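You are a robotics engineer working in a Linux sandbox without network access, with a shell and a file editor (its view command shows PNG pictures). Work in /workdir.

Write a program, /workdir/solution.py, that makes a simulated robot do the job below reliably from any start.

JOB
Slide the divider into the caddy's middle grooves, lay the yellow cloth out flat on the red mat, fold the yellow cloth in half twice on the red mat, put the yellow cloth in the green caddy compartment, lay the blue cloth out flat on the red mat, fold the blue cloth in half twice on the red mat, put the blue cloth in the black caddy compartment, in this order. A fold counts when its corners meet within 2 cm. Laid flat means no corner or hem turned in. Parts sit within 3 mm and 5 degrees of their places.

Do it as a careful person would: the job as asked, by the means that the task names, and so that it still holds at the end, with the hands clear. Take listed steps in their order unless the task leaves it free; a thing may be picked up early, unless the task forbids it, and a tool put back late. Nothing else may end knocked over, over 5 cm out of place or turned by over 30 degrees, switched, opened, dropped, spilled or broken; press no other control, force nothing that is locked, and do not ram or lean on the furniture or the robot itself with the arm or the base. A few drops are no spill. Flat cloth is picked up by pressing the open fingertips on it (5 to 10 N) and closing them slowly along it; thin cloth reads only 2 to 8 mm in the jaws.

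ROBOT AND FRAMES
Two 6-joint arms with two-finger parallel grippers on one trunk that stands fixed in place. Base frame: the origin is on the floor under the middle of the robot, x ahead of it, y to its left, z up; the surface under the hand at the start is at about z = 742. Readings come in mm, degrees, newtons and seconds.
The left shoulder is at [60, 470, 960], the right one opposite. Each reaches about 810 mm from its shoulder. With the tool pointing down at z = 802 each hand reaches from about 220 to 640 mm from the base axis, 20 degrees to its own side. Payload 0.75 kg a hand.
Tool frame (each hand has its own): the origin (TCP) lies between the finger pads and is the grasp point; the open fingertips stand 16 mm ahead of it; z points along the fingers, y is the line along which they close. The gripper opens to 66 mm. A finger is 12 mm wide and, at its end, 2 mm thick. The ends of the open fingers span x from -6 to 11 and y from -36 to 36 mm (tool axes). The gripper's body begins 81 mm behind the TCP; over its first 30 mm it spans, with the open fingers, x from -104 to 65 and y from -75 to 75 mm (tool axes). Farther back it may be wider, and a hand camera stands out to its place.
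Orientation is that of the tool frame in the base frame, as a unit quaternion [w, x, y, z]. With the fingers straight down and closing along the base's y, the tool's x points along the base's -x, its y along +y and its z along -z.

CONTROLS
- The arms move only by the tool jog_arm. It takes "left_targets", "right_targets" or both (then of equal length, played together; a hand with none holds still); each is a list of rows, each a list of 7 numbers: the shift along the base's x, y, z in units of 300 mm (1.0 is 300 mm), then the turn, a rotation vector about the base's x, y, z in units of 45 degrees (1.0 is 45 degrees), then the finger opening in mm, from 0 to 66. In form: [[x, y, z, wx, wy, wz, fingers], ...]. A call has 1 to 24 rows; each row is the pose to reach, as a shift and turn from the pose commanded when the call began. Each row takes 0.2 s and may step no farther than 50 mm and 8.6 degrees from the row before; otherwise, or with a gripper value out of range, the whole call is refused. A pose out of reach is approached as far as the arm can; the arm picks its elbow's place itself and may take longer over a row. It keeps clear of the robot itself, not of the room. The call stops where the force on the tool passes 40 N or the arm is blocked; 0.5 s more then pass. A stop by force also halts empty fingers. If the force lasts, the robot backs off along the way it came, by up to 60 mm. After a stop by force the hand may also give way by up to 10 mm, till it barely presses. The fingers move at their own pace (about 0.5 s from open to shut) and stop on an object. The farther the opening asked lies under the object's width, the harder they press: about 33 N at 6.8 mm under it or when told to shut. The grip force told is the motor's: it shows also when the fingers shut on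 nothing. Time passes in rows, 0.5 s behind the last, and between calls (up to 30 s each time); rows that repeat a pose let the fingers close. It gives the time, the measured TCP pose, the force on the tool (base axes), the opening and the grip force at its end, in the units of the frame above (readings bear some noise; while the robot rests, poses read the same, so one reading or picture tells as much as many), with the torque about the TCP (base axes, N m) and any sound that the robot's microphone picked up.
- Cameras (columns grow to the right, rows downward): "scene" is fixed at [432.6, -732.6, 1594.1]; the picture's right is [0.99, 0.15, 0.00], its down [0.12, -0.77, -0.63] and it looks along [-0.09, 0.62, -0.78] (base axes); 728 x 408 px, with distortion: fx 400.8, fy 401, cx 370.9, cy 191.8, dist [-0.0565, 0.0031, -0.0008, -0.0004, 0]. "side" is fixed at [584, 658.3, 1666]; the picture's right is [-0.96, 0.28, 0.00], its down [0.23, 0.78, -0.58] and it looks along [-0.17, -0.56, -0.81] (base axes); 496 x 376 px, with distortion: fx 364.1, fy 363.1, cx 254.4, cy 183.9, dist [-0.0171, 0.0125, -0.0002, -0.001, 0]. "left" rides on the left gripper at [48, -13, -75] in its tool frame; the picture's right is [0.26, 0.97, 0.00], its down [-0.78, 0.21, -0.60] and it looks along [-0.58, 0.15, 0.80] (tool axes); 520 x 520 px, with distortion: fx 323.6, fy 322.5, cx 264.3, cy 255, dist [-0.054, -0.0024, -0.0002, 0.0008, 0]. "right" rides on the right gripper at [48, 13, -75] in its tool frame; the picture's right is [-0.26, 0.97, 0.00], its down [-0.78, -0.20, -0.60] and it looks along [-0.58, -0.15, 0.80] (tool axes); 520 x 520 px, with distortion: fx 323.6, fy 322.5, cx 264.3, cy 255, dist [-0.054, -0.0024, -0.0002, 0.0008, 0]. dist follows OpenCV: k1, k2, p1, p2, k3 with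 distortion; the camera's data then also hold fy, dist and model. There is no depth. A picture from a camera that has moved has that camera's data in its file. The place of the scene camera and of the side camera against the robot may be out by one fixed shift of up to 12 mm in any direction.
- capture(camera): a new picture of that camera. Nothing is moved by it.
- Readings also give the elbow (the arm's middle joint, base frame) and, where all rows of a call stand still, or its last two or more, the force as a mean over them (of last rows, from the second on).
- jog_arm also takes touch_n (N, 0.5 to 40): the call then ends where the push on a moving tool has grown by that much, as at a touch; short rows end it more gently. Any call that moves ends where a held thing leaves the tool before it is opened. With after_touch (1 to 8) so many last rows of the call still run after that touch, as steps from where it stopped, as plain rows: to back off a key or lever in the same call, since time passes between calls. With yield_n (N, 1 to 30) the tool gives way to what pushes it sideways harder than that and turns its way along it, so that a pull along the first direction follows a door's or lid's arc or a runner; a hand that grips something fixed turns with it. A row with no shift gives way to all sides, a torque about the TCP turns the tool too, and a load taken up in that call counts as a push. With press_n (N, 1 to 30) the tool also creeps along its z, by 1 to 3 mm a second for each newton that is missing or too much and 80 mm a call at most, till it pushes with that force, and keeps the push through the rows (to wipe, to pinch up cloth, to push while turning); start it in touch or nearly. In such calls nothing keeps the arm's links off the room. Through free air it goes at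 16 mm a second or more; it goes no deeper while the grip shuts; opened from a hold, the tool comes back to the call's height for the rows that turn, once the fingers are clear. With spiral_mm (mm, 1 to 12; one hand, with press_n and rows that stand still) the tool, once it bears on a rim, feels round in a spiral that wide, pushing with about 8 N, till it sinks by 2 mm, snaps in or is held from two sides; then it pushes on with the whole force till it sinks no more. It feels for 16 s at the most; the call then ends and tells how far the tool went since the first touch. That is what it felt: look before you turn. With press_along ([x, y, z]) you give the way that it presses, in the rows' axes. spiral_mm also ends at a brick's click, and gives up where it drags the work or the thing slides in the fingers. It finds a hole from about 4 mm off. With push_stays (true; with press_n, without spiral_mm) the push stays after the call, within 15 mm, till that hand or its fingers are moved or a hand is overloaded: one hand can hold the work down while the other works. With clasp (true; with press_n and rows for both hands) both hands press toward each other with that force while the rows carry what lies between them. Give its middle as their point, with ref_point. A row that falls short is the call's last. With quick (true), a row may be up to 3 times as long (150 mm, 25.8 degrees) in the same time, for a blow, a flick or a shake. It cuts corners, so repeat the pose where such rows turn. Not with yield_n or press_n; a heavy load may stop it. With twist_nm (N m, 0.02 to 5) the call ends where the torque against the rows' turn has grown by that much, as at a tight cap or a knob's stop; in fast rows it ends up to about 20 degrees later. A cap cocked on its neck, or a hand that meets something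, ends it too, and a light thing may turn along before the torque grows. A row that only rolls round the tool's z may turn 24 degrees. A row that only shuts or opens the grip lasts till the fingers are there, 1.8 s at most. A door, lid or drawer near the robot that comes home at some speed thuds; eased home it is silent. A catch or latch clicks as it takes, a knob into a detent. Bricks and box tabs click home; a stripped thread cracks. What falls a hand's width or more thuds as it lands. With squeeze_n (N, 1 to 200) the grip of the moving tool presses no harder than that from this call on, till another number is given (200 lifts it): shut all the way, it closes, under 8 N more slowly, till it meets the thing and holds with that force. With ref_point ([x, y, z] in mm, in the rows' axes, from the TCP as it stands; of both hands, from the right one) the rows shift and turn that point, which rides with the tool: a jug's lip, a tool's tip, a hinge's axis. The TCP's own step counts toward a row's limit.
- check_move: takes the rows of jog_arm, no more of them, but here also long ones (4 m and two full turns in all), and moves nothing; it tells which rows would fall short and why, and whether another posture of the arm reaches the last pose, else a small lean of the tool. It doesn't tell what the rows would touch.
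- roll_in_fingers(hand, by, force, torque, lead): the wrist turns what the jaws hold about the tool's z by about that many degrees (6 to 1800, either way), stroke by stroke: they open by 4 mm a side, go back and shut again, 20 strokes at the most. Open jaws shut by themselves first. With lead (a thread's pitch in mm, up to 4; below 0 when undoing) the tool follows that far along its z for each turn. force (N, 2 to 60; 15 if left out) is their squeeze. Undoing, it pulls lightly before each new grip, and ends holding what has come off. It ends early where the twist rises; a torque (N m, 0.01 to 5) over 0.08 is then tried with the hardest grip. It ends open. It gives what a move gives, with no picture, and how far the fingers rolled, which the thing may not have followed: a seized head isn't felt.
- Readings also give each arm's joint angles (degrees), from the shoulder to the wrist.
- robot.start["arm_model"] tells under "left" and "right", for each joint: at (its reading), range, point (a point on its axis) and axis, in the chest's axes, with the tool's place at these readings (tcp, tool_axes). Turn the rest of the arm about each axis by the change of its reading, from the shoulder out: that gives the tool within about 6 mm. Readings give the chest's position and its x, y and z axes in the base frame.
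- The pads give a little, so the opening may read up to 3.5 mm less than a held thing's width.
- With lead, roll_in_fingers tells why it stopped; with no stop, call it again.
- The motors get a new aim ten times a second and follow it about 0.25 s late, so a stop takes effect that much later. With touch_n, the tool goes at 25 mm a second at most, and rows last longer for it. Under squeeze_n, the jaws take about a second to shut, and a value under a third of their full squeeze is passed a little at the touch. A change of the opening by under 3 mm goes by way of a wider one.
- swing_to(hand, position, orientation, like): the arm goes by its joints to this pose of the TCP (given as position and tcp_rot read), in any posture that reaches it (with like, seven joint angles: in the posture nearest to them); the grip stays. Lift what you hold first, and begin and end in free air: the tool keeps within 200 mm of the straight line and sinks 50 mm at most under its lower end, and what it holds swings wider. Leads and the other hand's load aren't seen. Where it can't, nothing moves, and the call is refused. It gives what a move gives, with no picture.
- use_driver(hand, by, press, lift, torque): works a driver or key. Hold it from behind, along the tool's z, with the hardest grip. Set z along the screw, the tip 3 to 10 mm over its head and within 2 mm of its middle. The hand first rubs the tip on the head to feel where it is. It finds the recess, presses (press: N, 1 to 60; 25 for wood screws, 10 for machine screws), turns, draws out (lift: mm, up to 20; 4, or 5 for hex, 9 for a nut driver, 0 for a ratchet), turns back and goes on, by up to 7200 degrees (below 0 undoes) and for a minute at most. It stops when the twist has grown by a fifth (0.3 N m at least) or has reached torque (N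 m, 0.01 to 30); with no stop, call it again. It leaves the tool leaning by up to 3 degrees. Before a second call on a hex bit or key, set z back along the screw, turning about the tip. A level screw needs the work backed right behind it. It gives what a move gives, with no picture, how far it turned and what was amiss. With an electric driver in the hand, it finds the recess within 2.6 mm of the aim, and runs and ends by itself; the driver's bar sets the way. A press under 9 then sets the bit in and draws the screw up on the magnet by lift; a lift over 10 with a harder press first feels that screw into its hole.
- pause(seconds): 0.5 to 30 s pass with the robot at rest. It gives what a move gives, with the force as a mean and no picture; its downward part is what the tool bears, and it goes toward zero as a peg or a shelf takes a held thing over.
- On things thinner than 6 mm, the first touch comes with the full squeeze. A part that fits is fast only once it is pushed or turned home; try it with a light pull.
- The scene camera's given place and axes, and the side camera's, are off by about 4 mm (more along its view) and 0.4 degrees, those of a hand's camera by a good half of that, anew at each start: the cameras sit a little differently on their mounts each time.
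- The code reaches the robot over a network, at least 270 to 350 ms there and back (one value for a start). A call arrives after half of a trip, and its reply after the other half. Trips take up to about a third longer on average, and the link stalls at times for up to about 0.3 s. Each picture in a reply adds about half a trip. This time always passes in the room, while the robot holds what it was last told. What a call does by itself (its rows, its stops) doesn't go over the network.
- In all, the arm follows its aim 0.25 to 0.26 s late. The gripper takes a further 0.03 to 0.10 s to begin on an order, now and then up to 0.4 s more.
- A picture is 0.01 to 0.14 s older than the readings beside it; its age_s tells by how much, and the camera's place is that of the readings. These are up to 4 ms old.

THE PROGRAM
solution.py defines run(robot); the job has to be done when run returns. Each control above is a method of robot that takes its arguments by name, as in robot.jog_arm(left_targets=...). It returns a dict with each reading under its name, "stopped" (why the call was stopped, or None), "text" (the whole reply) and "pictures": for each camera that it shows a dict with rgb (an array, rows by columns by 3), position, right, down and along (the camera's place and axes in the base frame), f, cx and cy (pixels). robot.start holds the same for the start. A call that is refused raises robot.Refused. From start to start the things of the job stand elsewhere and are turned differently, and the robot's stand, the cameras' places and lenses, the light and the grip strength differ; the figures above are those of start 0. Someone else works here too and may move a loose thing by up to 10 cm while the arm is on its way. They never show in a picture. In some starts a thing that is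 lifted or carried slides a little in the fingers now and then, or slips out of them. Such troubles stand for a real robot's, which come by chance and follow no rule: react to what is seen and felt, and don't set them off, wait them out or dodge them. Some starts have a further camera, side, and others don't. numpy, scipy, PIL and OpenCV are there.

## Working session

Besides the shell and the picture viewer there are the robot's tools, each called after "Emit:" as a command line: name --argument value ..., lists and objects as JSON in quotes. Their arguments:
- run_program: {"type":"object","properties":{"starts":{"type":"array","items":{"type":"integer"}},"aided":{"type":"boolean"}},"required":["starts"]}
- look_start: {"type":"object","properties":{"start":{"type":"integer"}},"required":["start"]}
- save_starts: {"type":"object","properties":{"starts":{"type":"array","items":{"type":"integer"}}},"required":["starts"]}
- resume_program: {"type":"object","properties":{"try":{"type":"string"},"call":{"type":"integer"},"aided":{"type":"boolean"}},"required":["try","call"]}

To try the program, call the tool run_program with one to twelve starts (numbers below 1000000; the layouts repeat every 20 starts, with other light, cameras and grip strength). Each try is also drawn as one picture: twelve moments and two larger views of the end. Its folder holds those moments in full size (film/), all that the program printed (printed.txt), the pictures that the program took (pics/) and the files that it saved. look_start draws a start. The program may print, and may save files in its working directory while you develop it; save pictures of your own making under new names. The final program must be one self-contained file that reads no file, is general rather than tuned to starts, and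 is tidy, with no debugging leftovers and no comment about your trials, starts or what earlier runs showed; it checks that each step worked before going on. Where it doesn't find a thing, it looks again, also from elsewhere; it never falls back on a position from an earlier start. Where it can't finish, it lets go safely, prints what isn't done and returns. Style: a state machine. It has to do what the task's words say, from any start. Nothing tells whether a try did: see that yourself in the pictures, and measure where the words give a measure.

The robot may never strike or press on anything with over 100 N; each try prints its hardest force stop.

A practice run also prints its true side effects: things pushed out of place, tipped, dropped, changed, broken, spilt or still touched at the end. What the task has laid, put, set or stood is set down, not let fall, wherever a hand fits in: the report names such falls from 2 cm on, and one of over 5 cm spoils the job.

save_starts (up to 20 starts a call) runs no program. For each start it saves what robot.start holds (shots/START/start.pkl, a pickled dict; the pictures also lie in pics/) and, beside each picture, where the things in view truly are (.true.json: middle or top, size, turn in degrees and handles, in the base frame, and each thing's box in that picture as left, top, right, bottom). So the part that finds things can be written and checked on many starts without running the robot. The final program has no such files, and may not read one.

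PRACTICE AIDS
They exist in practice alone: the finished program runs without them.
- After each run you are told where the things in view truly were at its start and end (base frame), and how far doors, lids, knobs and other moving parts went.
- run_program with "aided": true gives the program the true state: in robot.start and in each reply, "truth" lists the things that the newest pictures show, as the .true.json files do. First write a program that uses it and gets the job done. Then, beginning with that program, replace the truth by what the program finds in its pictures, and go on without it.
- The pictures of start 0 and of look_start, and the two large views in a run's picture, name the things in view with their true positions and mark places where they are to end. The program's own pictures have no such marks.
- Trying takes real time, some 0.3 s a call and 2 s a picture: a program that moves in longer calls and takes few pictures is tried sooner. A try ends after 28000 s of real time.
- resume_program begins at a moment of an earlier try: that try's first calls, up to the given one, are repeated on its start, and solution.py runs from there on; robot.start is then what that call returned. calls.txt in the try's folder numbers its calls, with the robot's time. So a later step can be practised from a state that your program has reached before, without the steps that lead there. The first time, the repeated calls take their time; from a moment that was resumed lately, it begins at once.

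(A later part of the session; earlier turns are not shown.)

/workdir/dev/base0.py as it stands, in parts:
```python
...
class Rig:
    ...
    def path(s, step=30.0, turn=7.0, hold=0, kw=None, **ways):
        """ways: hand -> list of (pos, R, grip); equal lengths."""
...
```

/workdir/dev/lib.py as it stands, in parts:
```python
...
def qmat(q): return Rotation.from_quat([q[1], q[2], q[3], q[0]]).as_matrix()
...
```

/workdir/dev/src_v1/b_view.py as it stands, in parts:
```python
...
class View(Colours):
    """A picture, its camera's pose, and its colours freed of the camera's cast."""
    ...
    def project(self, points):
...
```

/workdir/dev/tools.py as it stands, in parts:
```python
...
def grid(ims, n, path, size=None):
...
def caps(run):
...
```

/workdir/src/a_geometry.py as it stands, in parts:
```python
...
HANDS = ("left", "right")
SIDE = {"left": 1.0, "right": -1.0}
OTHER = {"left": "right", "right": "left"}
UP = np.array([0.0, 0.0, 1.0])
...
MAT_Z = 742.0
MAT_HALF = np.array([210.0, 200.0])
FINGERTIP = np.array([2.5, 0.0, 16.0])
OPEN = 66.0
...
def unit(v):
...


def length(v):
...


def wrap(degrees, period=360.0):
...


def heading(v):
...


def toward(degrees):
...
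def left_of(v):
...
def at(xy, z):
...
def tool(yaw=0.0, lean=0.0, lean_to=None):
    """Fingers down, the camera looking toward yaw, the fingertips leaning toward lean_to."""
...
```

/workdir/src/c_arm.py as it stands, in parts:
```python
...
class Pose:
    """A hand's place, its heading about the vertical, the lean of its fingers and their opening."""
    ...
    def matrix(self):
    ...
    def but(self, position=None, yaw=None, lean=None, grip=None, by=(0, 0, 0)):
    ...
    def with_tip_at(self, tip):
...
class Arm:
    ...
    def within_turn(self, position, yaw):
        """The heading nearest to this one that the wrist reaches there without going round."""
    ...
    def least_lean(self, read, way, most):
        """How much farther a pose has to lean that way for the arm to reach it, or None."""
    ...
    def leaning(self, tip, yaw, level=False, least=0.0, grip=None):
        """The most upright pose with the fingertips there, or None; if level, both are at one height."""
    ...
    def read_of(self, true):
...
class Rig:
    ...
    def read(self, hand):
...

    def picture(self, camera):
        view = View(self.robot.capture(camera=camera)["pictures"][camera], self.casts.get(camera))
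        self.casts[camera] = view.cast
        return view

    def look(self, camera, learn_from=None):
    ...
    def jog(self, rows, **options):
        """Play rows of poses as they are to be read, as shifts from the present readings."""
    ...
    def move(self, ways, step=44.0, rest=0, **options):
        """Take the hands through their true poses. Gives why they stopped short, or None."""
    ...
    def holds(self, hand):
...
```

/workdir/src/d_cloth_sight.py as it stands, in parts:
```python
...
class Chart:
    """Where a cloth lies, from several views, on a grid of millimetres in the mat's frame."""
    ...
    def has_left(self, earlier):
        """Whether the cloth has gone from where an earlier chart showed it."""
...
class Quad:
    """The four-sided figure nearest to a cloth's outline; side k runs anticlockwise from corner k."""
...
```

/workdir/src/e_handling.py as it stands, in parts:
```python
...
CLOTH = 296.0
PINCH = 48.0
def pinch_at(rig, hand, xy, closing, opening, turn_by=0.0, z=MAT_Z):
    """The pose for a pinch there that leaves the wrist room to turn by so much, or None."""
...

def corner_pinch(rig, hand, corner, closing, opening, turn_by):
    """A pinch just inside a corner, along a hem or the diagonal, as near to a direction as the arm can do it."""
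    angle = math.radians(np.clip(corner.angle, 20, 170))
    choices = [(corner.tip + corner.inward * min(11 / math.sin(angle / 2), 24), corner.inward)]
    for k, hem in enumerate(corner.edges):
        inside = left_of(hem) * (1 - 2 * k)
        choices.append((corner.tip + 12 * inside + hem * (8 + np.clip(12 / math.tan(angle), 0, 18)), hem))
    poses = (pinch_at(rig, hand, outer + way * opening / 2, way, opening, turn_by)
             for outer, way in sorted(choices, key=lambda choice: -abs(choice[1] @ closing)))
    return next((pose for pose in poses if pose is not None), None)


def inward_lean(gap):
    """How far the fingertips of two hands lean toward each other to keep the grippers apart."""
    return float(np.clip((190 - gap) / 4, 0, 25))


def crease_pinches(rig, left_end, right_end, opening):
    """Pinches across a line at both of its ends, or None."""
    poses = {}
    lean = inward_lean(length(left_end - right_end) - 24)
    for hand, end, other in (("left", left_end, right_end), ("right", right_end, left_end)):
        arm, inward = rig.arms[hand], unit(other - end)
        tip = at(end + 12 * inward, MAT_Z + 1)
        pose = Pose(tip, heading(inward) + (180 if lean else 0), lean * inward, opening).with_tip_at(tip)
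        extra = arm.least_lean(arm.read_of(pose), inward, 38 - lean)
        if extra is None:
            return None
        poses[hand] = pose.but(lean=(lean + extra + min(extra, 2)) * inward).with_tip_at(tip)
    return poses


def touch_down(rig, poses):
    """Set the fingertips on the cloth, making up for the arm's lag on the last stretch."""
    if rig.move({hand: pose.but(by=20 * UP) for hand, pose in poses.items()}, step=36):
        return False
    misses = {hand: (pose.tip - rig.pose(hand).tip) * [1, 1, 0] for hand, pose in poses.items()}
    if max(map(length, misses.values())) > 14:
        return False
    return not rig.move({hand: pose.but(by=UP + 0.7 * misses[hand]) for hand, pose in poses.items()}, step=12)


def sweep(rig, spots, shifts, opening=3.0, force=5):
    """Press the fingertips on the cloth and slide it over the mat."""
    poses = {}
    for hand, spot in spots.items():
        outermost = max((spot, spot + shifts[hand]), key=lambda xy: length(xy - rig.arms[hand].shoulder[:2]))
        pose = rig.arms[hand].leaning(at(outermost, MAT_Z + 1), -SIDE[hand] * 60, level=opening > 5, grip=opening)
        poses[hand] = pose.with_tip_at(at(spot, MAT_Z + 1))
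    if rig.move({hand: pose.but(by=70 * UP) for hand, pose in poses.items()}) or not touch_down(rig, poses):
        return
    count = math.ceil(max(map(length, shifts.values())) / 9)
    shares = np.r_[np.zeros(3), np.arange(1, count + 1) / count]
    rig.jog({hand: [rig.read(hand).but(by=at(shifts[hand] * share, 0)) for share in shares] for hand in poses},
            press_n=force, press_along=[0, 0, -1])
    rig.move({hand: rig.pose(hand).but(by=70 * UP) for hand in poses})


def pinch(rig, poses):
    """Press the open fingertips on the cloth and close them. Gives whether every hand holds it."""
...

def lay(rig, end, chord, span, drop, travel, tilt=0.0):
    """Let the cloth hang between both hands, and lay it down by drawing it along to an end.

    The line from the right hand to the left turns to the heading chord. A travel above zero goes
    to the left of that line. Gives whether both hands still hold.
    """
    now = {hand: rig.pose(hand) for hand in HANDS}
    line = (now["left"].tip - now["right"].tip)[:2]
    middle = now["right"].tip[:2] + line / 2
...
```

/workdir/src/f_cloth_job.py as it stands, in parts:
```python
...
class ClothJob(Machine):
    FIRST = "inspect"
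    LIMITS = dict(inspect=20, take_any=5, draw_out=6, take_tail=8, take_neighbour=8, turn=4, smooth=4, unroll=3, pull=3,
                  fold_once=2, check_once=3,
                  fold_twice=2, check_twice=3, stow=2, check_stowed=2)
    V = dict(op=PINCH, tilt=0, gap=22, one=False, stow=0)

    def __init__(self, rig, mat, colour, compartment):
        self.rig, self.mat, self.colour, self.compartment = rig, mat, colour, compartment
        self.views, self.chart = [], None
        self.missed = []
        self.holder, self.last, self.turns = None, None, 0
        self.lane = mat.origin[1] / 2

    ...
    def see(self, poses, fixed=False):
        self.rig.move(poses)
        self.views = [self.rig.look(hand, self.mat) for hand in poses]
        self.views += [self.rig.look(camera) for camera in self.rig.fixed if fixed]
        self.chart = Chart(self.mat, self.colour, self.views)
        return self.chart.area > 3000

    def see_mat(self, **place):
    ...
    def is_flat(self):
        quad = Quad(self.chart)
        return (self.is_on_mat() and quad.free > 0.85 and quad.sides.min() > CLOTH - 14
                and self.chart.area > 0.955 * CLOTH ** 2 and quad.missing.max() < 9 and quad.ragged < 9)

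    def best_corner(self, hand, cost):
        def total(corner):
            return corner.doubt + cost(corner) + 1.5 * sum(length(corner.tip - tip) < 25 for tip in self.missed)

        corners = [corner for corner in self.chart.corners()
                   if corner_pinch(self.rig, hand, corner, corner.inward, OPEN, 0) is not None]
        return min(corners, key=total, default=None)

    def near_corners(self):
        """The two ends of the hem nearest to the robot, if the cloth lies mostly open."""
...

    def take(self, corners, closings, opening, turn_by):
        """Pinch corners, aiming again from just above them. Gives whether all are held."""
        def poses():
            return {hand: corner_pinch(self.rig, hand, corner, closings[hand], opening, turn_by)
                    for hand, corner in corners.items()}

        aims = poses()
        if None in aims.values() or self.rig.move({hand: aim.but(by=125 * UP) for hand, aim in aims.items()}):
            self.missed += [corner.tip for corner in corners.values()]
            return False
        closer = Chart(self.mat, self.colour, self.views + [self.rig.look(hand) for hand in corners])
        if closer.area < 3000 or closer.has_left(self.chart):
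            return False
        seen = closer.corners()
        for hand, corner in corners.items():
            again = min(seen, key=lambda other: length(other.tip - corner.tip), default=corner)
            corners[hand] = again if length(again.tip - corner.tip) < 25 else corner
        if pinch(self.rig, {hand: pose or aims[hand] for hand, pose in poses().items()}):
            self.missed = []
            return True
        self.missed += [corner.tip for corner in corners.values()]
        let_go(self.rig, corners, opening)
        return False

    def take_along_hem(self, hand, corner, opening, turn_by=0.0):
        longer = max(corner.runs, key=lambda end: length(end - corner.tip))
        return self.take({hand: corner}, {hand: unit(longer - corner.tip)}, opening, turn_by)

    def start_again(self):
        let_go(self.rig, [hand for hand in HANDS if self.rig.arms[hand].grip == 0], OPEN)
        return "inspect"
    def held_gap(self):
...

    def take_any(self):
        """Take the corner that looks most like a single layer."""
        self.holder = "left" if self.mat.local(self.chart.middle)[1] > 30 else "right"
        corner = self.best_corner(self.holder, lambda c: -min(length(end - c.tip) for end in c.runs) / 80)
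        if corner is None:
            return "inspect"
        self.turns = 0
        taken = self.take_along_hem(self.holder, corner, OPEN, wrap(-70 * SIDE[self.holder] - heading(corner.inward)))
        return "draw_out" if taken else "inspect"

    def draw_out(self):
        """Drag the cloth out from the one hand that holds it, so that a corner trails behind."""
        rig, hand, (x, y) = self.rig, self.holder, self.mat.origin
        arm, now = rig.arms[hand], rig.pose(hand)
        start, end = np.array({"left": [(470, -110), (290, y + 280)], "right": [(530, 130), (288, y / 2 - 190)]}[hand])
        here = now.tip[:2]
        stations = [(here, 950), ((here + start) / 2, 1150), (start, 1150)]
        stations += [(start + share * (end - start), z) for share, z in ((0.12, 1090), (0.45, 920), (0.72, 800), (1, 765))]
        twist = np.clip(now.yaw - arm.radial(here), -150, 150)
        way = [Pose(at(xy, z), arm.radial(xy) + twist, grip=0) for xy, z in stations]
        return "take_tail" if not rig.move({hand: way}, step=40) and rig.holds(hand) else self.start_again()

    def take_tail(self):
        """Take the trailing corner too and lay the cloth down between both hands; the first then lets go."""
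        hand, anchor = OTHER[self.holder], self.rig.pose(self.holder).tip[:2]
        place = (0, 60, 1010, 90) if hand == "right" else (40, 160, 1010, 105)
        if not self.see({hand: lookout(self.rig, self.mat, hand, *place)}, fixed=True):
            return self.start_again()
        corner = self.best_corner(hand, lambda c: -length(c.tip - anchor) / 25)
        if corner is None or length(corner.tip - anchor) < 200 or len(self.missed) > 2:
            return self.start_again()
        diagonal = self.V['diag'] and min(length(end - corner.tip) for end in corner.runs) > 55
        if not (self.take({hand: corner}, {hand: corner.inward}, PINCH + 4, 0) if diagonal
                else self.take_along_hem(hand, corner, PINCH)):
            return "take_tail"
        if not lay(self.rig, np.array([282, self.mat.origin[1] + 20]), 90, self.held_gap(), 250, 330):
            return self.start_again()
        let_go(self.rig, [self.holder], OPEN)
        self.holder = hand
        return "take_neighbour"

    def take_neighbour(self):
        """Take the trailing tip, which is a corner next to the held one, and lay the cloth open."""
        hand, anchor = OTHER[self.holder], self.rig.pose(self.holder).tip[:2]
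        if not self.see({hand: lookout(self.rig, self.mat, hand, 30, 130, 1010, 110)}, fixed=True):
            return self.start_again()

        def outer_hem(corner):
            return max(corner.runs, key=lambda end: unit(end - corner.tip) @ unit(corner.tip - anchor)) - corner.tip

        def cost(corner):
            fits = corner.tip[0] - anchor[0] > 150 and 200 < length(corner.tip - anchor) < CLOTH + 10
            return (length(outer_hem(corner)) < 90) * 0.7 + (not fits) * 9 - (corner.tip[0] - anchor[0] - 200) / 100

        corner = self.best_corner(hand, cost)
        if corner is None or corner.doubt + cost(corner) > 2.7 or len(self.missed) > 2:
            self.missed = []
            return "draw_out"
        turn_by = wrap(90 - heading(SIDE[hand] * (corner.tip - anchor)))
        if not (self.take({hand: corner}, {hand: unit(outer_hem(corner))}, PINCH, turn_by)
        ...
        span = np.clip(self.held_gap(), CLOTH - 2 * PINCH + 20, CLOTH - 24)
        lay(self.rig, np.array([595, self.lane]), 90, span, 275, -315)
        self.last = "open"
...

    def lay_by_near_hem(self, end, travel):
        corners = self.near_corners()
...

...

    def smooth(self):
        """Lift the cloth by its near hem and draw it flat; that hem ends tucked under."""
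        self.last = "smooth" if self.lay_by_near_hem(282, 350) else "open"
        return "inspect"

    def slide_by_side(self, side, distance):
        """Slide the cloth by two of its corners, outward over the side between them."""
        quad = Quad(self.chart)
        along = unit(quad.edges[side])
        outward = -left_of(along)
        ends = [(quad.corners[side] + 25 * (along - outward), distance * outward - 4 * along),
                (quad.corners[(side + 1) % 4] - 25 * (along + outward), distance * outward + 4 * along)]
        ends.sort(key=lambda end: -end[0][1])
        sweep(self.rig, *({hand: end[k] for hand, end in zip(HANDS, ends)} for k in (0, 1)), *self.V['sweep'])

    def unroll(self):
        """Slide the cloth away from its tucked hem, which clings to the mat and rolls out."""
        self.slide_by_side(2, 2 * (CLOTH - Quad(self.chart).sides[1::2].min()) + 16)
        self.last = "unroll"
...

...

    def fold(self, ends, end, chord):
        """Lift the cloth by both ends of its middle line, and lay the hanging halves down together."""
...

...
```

View /workdir/pics/o.png

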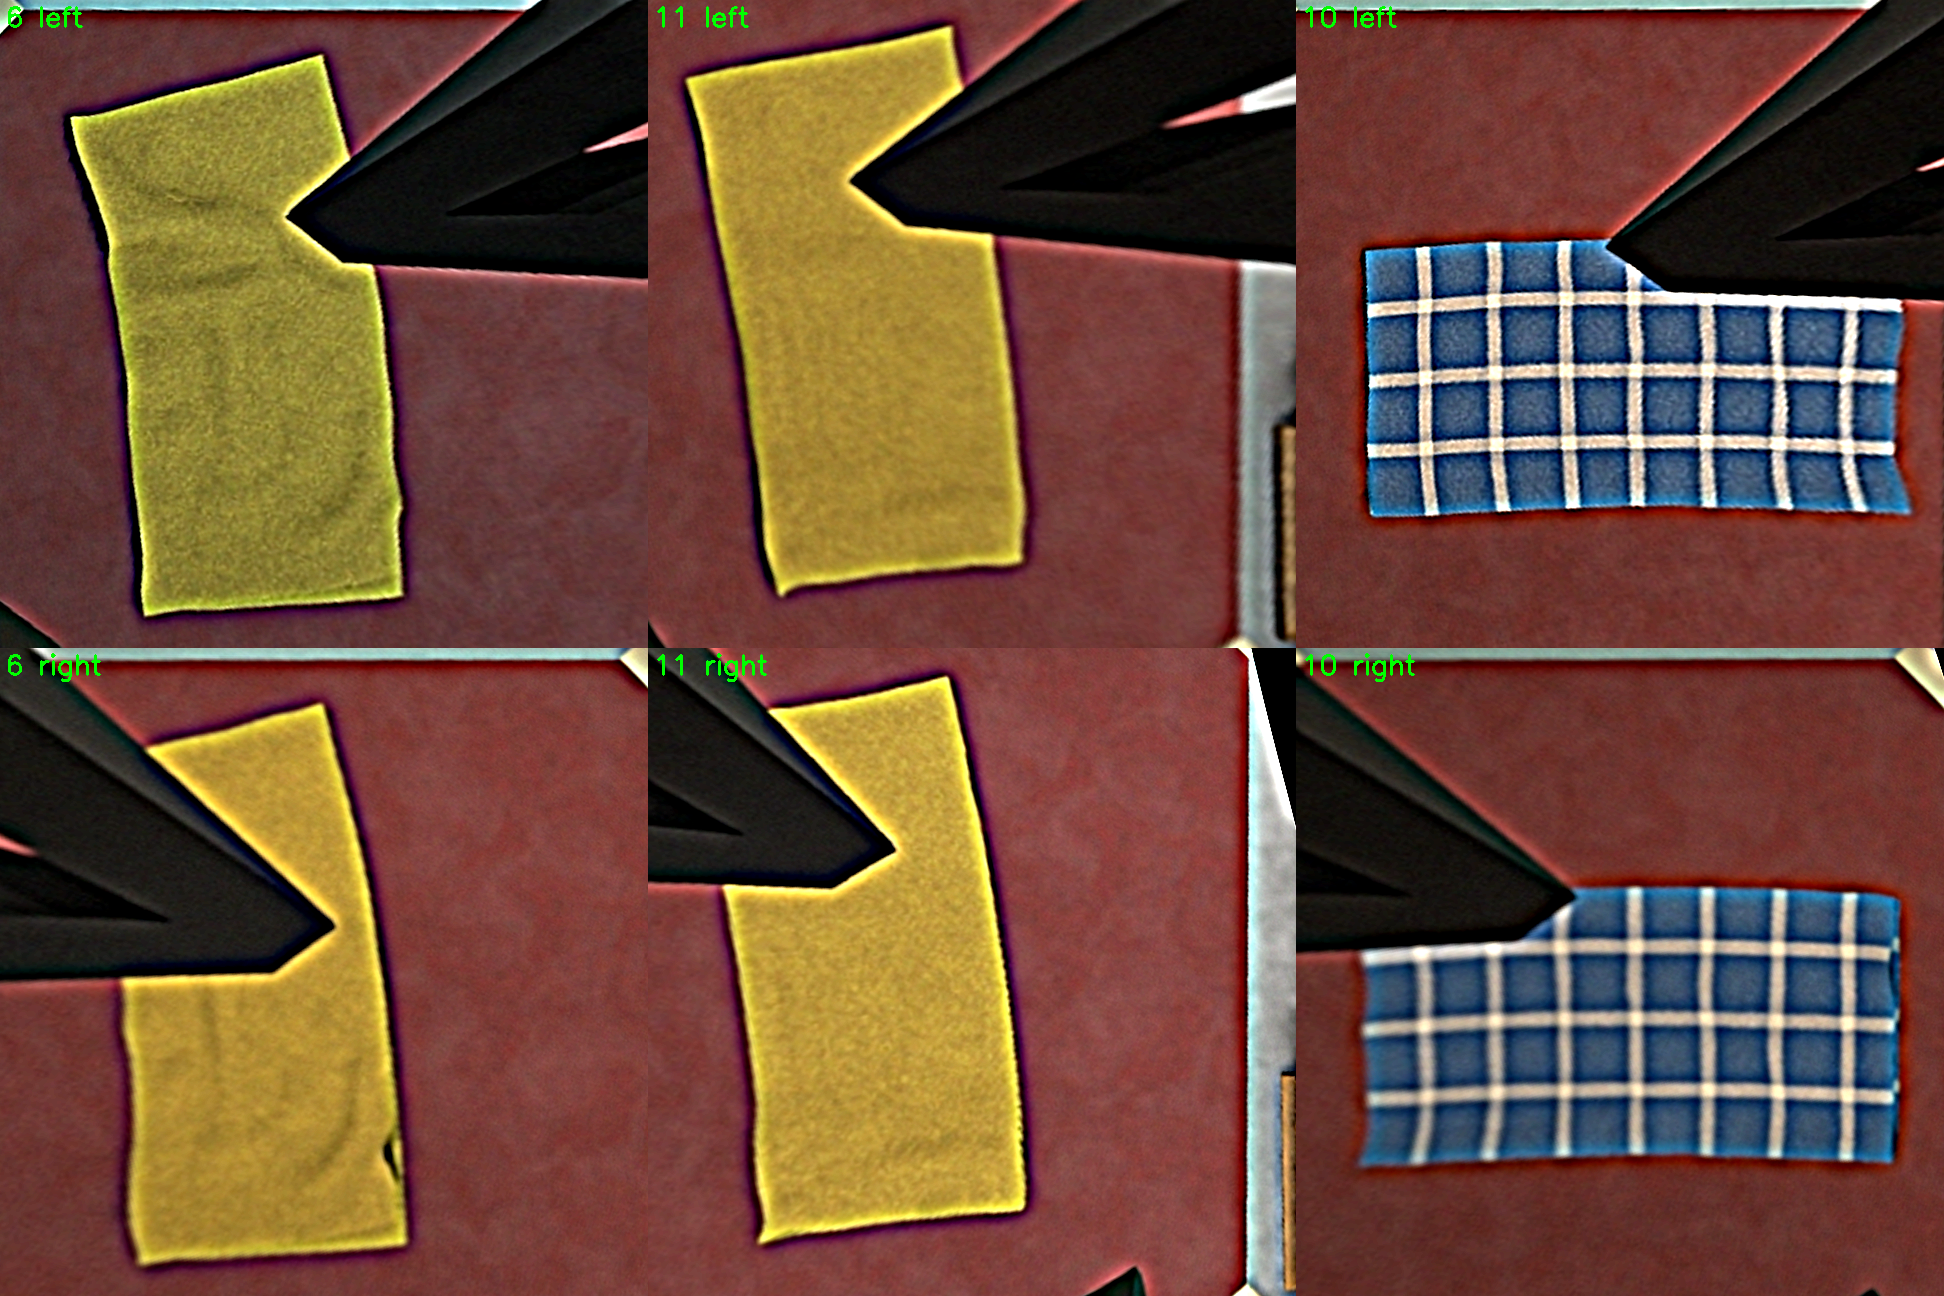

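```bash
cd /workdir/dev && python3 - <<'EOF'
import sys; sys.path.insert(0,'/workdir/dev')
from lib import *
ims=[]
for k,pat in [(6,'fold_twice1 fold$'),(6,'fold_twice1 fold.let_go held'),(11,'fold_twice1 fold.let_go left')]:
    run='/workdir/runs/011_start%d'%k
    for c,p,r in caps(run):
        if re.search(pat,r['tag']) and c=='left':
            rd=r['reading']; R=qmat(rd['left_tcp_rot']); P=np.array(rd['left_position']); op=rd['left_opening']
            q=dict(p,**p['raw']); v=View(q)
            im=cv2.resize(np.clip((p['rgb'][:,:,::-1]/255.)**0.55*255,0,255).astype(np.uint8),None,fx=3,fy=3,interpolation=cv2.INTER_CUBIC)
            for s in (1,-1):
                for x,col in ((-6,(255,0,0)),(0,(0,255,0)),(6,(0,255,255)),(11,(0,0,255))):
                    for z in (16,0):
                        u=v.project(P+R@np.array([x,s*op/2,z]))[0]*3+1
                        cv2.circle(im,(int(u[0]),int(u[1])),3,col,-1)
            ims.append(im[400:900,250:1450])
grid(ims,1,'/workdir/pics/o.png')
EOF
```

```text
(no output)
```

View /workdir/pics/o.png

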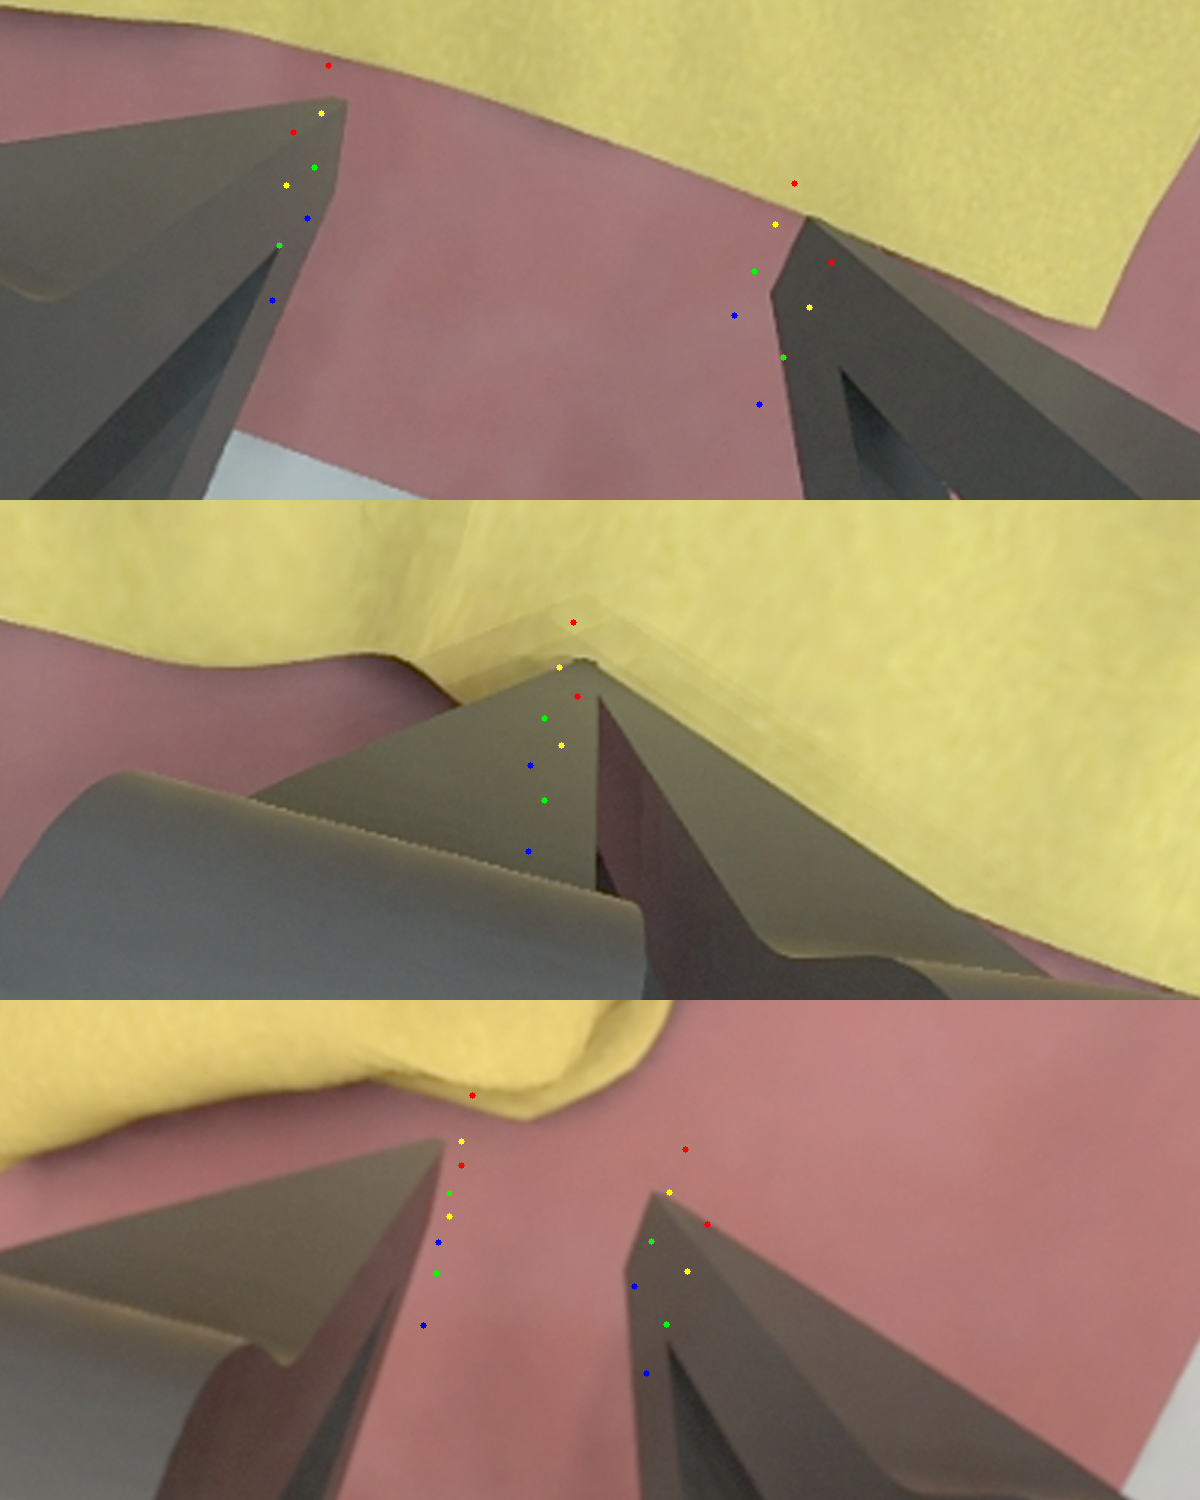

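```bash
cd /workdir && python3 - <<'EOF'
import re
p='src/a_geometry.py'; s=open(p).read()
s=s.replace("FINGERTIP = np.array([2.5, 0.0, 16.0])","FINGERTIP = np.array([2.0, 0.0, 16.0])")
open(p,'w').write(s)

p='src/c_arm.py'; s=open(p).read()
s=s.replace('''    def picture(self, camera):''','''    def untangle(self, hand):
        """Swing an arm whose wrist has flipped over back to its usual posture."""
        joints = self.reading[hand + "_joint angles"]
        if abs(joints[4]) < 100 and joints[5] > -5:
            return
        self.move({hand: self.pose(hand).but(by=80 * UP)})
        x, y, z, w = Rotation.from_matrix(tool(-SIDE[hand] * 45)).as_quat()
        self.reading = self.robot.swing_to(hand=hand, position=[380.0, SIDE[hand] * 300, 1020.0],
                                           orientation=[w, x, y, z], like=[28, 0, 0, 100, 0, 80, -17])

    def picture(self, camera):''')
open(p,'w').write(s)

p='src/e_handling.py'; s=open(p).read()
a=s.index('def corner_pinch'); b=s.index('def inward_lean')
s=s[:a]+'''def tilted(pose, way, degrees):
    """The pose with the fingertip on that side lower than the other."""
    closing = unit(pose.matrix[:2, 1])
    return pose.but(lean=pose.lean - degrees * closing * np.sign(closing @ way)).with_tip_at(pose.tip)


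def corner_pinch(rig, hand, corner, closing, opening, turn_by):
    """A pinch just inside a corner, along a hem or the diagonal, as near to a direction as the arm can do it."""
    angle = math.radians(np.clip(corner.angle, 20, 170))
    choices = [(corner.tip + corner.inward * min(11 / math.sin(angle / 2), 24), corner.inward)]
    for k, hem in enumerate(corner.edges):
        inside = left_of(hem) * (1 - 2 * k)
        choices.append((corner.tip + 12 * inside + hem * (10 + np.clip(12 / math.tan(angle), 0, 18)), hem))
    poses = (pinch_at(rig, hand, outer + way * opening / 2, way, opening, turn_by)
             for outer, way in sorted(choices, key=lambda choice: -abs(choice[1] @ closing)))
    return next((pose for pose in poses if pose is not None), None)


'''+s[b:]
a=s.index('def crease_pinches'); b=s.index('def touch_down')
s=s[:a]+'''def crease_pinches(rig, left_spot, right_spot, opening):
    """Pinches across a line at two of its points, or None."""
    poses = {}
    lean = inward_lean(length(left_spot - right_spot))
    for hand, spot, other in (("left", left_spot, right_spot), ("right", right_spot, left_spot)):
        arm, inward = rig.arms[hand], unit(other - spot)
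        tip = at(spot, MAT_Z + 1)
        pose = Pose(tip, heading(inward) + (180 if lean else 0), lean * inward, opening).with_tip_at(tip)
        extra = arm.least_lean(arm.read_of(pose), inward, 38 - lean)
        if extra is None:
            return None
        total = lean + extra + min(extra, 2)
        poses[hand] = pose.but(lean=total * inward).with_tip_at(tip + at(inward, 0.3) * min(total, 5))
    return poses


'''+s[b:]
s=s.replace('''def sweep(rig, spots, shifts, opening=3.0, force=5):''','''def sweep(rig, spots, shifts):''').replace("level=opening > 5, grip=opening)","grip=3.0)").replace("press_n=force, press_along","press_n=4, press_along")
a=s.index('def lay(')
s=s[:a]+'''def unpinch(rig, shifts, opening):
    """Open the fingers while they press and slide, which draws the pinched ridge flat, and lift them."""
    shares = (0, 0, 0.2, 0.4, 0.6, 0.8, 1, 1)
    rig.jog({hand: [rig.read(hand).but(grip=opening * share, by=at(shift * share, 0)) for share in shares]
             for hand, shift in shifts.items()}, press_n=6, press_along=[0, 0, -1])
    rig.move({hand: rig.pose(hand).but(by=50 * UP) for hand in shifts})


def lay(rig, end, chord, span, drop, travel, tilt=0.0, back=0.0):
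    """Let the cloth hang between both hands, and lay it down by drawing it along to an end.

    The line from the right hand to the left turns to the heading chord. A travel above zero goes
    to the left of that line. Gives whether both hands still hold.
    """
    now = {hand: rig.pose(hand) for hand in HANDS}
    line = (now["left"].tip - now["right"].tip)[:2]
    middle = now["right"].tip[:2] + line / 2
    turn_by = wrap(chord - heading(line))
    path = travel * toward(chord + 90)
    start = end - path

    def pose(hand, spot, height, turned, gap, tilted):
        arm, across = rig.arms[hand], SIDE[hand] * toward(heading(line) + turned * turn_by)
        tip = at(spot + across * gap / 2, MAT_Z + height)
        yaw = arm.within_turn(tip, now[hand].yaw + turned * turn_by)
        return Pose(tip, yaw, -inward_lean(gap) * across - tilted * tilt * unit(path), 0).with_tip_at(tip)

    top = drop + 35
    rise = [(middle, 100, 0.1, min(length(line), span) - 6, 0), ((middle + start) / 2, top, 0.7, span - 8, 0),
            (start, top, 1, span - 6, 0)]
    fall = [(start + share * path, height, 1, span - 4, share)
            for share, height in ((0.13, 0.95 * drop), (0.48, 0.45 * drop), (0.8, 0.08 * drop + 16), (1, 11))]
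    if back:
        fall[-1:] = [(end, 24, 1, span - 4, 1), (end - 0.4 * back * unit(path), 13, 1, span - 4, 1),
                     (end - back * unit(path), 3, 1, span - 4, 1)]
    for stations, step, rest in ((rise, 40, 2), (fall, 20 + drop / 18, 0)):
        stopped = rig.move({hand: [pose(hand, *station) for station in stations] for hand in HANDS}, step, rest)
        if stopped or not all(map(rig.holds, HANDS)):
            return False
    return True


def let_go(rig, hands, opening, z=MAT_Z + 4, away=(0.0, 0.0)):
    """Bring the fingertips down to a height, open them, and lift them off."""
    ways = {}
    for hand in hands:
        now = rig.pose(hand)
        upright = now.but(lean=(0, 0)) if now.tip[2] > z + 60 else now
        down = upright.with_tip_at(at(now.tip, min(z, now.tip[2])))
        ways[hand] = [down, down.but(grip=opening), down.but(grip=opening),
                      down.but(grip=opening, by=at(away, 0) - 20 * down.matrix[:, 2]),
                      down.but(grip=opening, by=at(away, 30) - 45 * down.matrix[:, 2])]
    if ways:
        rig.move(ways, step=36)
'''
open(p,'w').write(s)

p='src/f_cloth_job.py'; s=open(p).read()
s=s.replace("LIMITS = dict(inspect=20, take_any=5, draw_out=6, take_tail=8, take_neighbour=8, turn=4, smooth=4, unroll=3, pull=3,","LIMITS = dict(inspect=25, take_any=5, draw_out=6, take_tail=8, take_neighbour=8, smooth=6, unroll=5, pull=5,")
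s=s.replace("self.holder, self.last, self.turns = None, None, 0","self.holder, self.last, self.smoothed = None, None, 0")
s=s.replace('''        self.rig.move(poses)
        self.views = [self''','''        for hand in poses:
            self.rig.untangle(hand)
        self.rig.move(poses)
        self.views = [self''')
a=s.index('    def take(self'); b=s.index('    def take_along_hem')
s=s[:a]+'''    def take(self, corners, closings, opening, turn_by):
        """Pinch corners, aiming again from just above them. Gives whether all are held."""
        rig, hands = self.rig, list(corners)

        def poses():
            return {hand: corner_pinch(rig, hand, corner, closings[hand], opening, turn_by)
                    for hand, corner in corners.items()}

        for tilt in (0, 2.5, -2):
            aims = poses()
            if None in aims.values() or rig.move({hand: aim.but(by=125 * UP) for hand, aim in aims.items()}):
                break
            closer = Chart(self.mat, self.colour, self.views + [rig.look(hand, self.mat) for hand in corners])
            if closer.area < 3000 or not tilt and closer.has_left(self.chart):
                return False
            seen = closer.corners()
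            for hand, corner in corners.items():
                again = min(seen, key=lambda other: length(other.tip - corner.tip) + 4 * other.doubt, default=corner)
                corners[hand] = again if length(again.tip - corner.tip) < (40 if tilt else 25) else corner
            if pinch(rig, {hand: tilted(pose or aims[hand], corners[hand].inward, tilt)
                           for hand, pose in poses().items()}):
                self.missed = []
                return True
            corners = {hand: corner for hand, corner in corners.items() if not rig.holds(hand)}
            unpinch(rig, dict.fromkeys(corners, np.zeros(2)), opening)
        self.missed += [corner.tip for corner in corners.values()]
        let_go(rig, [hand for hand in hands if rig.holds(hand)], opening)
        return False

'''+s[b:]
a=s.index('        quad = Quad(self.chart)\n        last, self.last'); b=s.index('    def take_any')
s=s[:a]+'''        quad = Quad(self.chart)
        last, self.last = self.last, None
        if self.is_flat() or self.chart.area > 79000 and self.rig.reading['clock'] > 215 and last in ('pull', 'unroll'):
            return "fold_once"
        if self.near_corners() is None:
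            return "take_any"
        if last == "smooth":
            return "unroll"
        if last == "unroll" and self.chart.area > 0.92 * CLOTH ** 2 and quad.missing.max() < 12:
            return "pull"
        return "smooth" if self.smoothed < 3 and quad.sides[0] > CLOTH - 60 else "take_any"

'''+s[b:]
s=s.replace("        self.turns = 0\n","        self.smoothed = 0\n")
s=s.replace('''        start, end = np.array({"left": [(470, -110), (290, y + 280)], "right": [(530, 130), (288, y / 2 - 190)]}[hand])''',
'''        start, end = np.array({"left": [(470, -110), (290, y + 280)], "right": [(490, 95), (285, y / 2 - 205)]}[hand])
        low = 765 if hand == "left" else 850''')
s=s.replace('''stations += [(start + share * (end - start), z) for share, z in ((0.12, 1090), (0.45, 920), (0.72, 800), (1, 765))]''',
'''stations += [(start + share * (end - start), max(z, low))
                     for share, z in ((0.12, 1090), (0.45, 920), (0.72, 800), (1, 765))]''')
s=s.replace("diagonal = self.V['diag'] and min(","diagonal = min(")
s=s.replace("lay(self.rig, np.array([595, self.lane]), 90, span, 275, -315)","lay(self.rig, np.array([598, self.lane]), 90, span, 275, -355)")
a=s.index('    def lay_by_near_hem'); b=s.index('    def slide_by_side')
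s=s[:a]+'''    def smooth(self):
        """Lift the cloth by its near hem and draw it flat."""
        corners = self.near_corners()
        hem = corners["left"].tip - corners["right"].tip
        self.smoothed += 1
        if not self.take(corners, dict.fromkeys(HANDS, left_of(unit(hem))), PINCH, wrap(90 - heading(hem))):
            return "inspect"
        mode = self.V['release']
        if not lay(self.rig, np.array([284, self.lane]), 90, self.held_gap(), 262, 350, back=22 if mode else 0):
            return self.start_again()
        if mode == 1:
            unpinch(self.rig, dict.fromkeys(HANDS, np.array([-36.0, 0.0])), PINCH + 4)
        else:
            let_go(self.rig, HANDS, PINCH + 12)
        self.last = "smooth"
        return "inspect"

'''+s[b:]
s=s.replace(", *self.V['sweep'])",")")
s=s.replace("self.slide_by_side(2, 2 * (CLOTH - Quad(self.chart).sides[1::2].min()) + 16)","""quad = Quad(self.chart)
        tucked = CLOTH - quad.sides[1::2].min() + 1.2 * quad.missing[:2].max()
        self.slide_by_side(2, np.clip(2 * tucked + 10, 30, 640 - quad.corners[:, 0].max()))""")
a=s.index('    def fold(self')
s=s[:a]+'''    def fold(self, spots, end, chord):
        """Lift the cloth by two points of its middle line, and lay the hanging halves down together."""
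        rig = self.rig
        poses = crease_pinches(rig, *sorted(spots, key=lambda spot: -spot[1]), PINCH)
        if poses is None:
            return
        apart = {hand: unit(pose.tip - poses[OTHER[hand]].tip) * 4 * length(pose.lean) for hand, pose in poses.items()}
        if rig.move({hand: [pose.but(by=150 * UP + apart[hand]), pose.but(by=100 * UP)] for hand, pose in poses.items()}):
            return
        if Chart(self.mat, self.colour, [rig.look(hand, self.mat) for hand in HANDS]).has_left(self.chart):
            return
        for tilt in (0, 2, -2):
            if pinch(rig, {hand: tilted(pose, toward(0), tilt) for hand, pose in poses.items() if not rig.holds(hand)}):
                break
            unpinch(rig, {hand: np.zeros(2) for hand in HANDS if not rig.holds(hand)}, PINCH)
        if all(map(rig.holds, HANDS)) and lay(rig, end, chord, self.held_gap(), 140, 195, 20):
            let_go(rig, HANDS, 22, MAT_Z + 11, 14 * toward(chord + 90))
        else:
            self.start_again()

    def fold_once(self):
        quad = Quad(self.chart)
        right, left = quad.middles[1::2] + unit(quad.edges[1]) * self.V['offset'] / 2
        inward = 12 * unit(left - right)
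        self.fold([left - inward, right + inward], np.array([self.mat.origin[0] / 2 + 220, 100]), 8)
        return "check_once"

    def check_once(self):
        self.see_mat()
        sides = np.sort(Quad(self.chart).sides)
        return "fold_twice" if sides[1] < 190 and sides[2] > 250 else "inspect"

    def fold_twice(self):
        return "check_twice"

    def check_twice(self):
        self.see_mat(x=0, y=150, z=930, yaw=90)
        return "stow" if Quad(self.chart).sides.max() < 215 else "done"

    def stow(self):
        return "check_stowed"

    def check_stowed(self):
        rig = self.rig
        rig.move({"right": rig.arms["right"].leaning(at(self.compartment + [0, -75], 900), 90, grip=OPEN)})
        rig.look("right")
        return "done"
'''
open(p,'w').write(s)
EOF
cat dev/fake.py dev/fake_states.py
```

```text
"""A kinematic stand-in that only checks the calls' form."""
import pickle, sys, os, numpy as np
from scipy.spatial.transform import Rotation as Rt
class Refused(Exception): pass
class Fake:
    Refused = Refused
    def __init__(s, i):
        import json, glob
        s.start = pickle.load(open(f'/workdir/shots/{i}/start.pkl', 'rb'))
        s.start['truth'] = json.load(open(f'/workdir/shots/{i}/pics/000_scene.true.json'))['things']
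        s.r = {k: v for k, v in s.start.items() if k not in ('pictures', 'arm_model')}
    def capture(s, camera): return dict(pictures={camera: dict(s.start['pictures'][camera])}, stopped=None)
    def jog_arm(s, **kw):
        r = dict(s.r); ns = set()
        for h in ('left', 'right'):
            if h + '_targets' not in kw: continue
            T = np.array(kw[h + '_targets']); ns.add(len(T)); assert 1 <= len(T) <= 24
            P = np.vstack([np.zeros(3), T[:, :3] * 300]); R = Rt.from_rotvec(np.vstack([np.zeros(3), T[:, 3:6] * 45]), degrees=True)
            assert np.linalg.norm(np.diff(P, axis=0), axis=1).max() <= 50, 'step'
            assert np.degrees((R[1:] * R[:-1].inv()).magnitude()).max() <= 8.6, np.degrees((R[1:] * R[:-1].inv()).magnitude())
            r[h + '_position'] = list(np.array(r[h + '_position']) + P[-1]); w, x, y, z = r[h + '_tcp_rot']
            x, y, z, w = (R[-1] * Rt.from_quat([x, y, z, w])).as_quat(); r[h + '_tcp_rot'] = [w, x, y, z]; r[h + '_opening'] = max(T[-1, 6], 1.3)
        assert len(ns) == 1
        r['clock'] += 0.85 + 0.2 * ns.pop(); s.r = r; r['text'] = ''
        for h in ('left', 'right'): r[h + '_gripper_force'] = 30
        return r
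if __name__ == '__main__':
    for i in map(int, sys.argv[1:]):
        d = f'/tmp/fake_start{i}'; os.makedirs(d, exist_ok=True); os.chdir(d)
        if os.path.exists('trace.txt'): os.remove('trace.txt')
        g = {'__name__': 'solution'}; exec(compile(open('/workdir/solution.py').read(), '/workdir/solution.py', 'exec'), g)
        if os.environ.get('SQUARE'):
            def init(c, mat, colour, views, z=0):
                c.mat = mat; c.mask = np.zeros(c.HIGH - c.LOW, bool); x0, x1, y0, y1 = eval(os.environ['SQUARE']); c.mask[x0 - c.LOW[0]:x1 - c.LOW[0], y0 - c.LOW[1]:y1 - c.LOW[1]] = 1; c.bare = ~c.mask; c.area = c.mask.sum()
            g['Chart'].__init__ = init
        g['run'](Fake(i))
        print(i, open('trace.txt').read().splitlines()[-1][:150])
import sys; sys.path.insert(0,'/workdir/dev')
import fake, os
for i in map(int, sys.argv[1:]):
    d='/tmp/fake_start%d'%i; os.makedirs(d,exist_ok=True); os.chdir(d)
    if os.path.exists('trace.txt'): os.remove('trace.txt')
    g={'__name__':'solution'}; exec(compile(open('/workdir/solution.py').read(),'/workdir/solution.py','exec'),g)
    np=g['np']; cv2=g['cv2']
    R=lambda x0,x1,y0,y1:[(x0,y0),(x1,y0),(x1,y1),(x0,y1)]
    shapes={'inspect1':R(-150,-20,250,380),'take_any1':R(-150,-20,250,380),'take_tail1':[(-110,290),(-110,0),(-20,-60),(40,30)],'take_neighbour1':[(-120,-160),(90,40),(-120,240)],
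      'inspect2':R(-70,200,-145,145),'smooth1':R(-70,200,-145,145),'inspect3':R(-124,140,-148,148),'inspect4':R(-100,176,-148,148),'inspect5':R(-124,172,-148,148),'fold_once1':R(-124,172,-148,148),'check_once1':R(-130,166,-40,108),'fold_twice1':R(-130,166,-40,108),'check_twice1':R(-65,83,-84,64)}
    def init(c, mat, colour, views, z=0):
        c.mat = mat; m = np.zeros(c.HIGH - c.LOW, np.uint8); p=np.array(shapes[g['STATE'][0][2:]])+[400,0]-mat.origin-c.LOW
        cv2.fillPoly(m,[p[:,::-1].round().astype(np.int32)],1); c.mask=m>0; c.bare = ~c.mask; c.area = c.mask.sum(); c.middle=mat.world(np.argwhere(c.mask).mean(axis=0) + c.LOW)
    g['Chart'].__init__=init
    g['run'](fake.Fake(i)); print(); os.system('cut -c1-250 trace.txt | grep -E "%s"' % os.environ.get('G','==|Error'))
```

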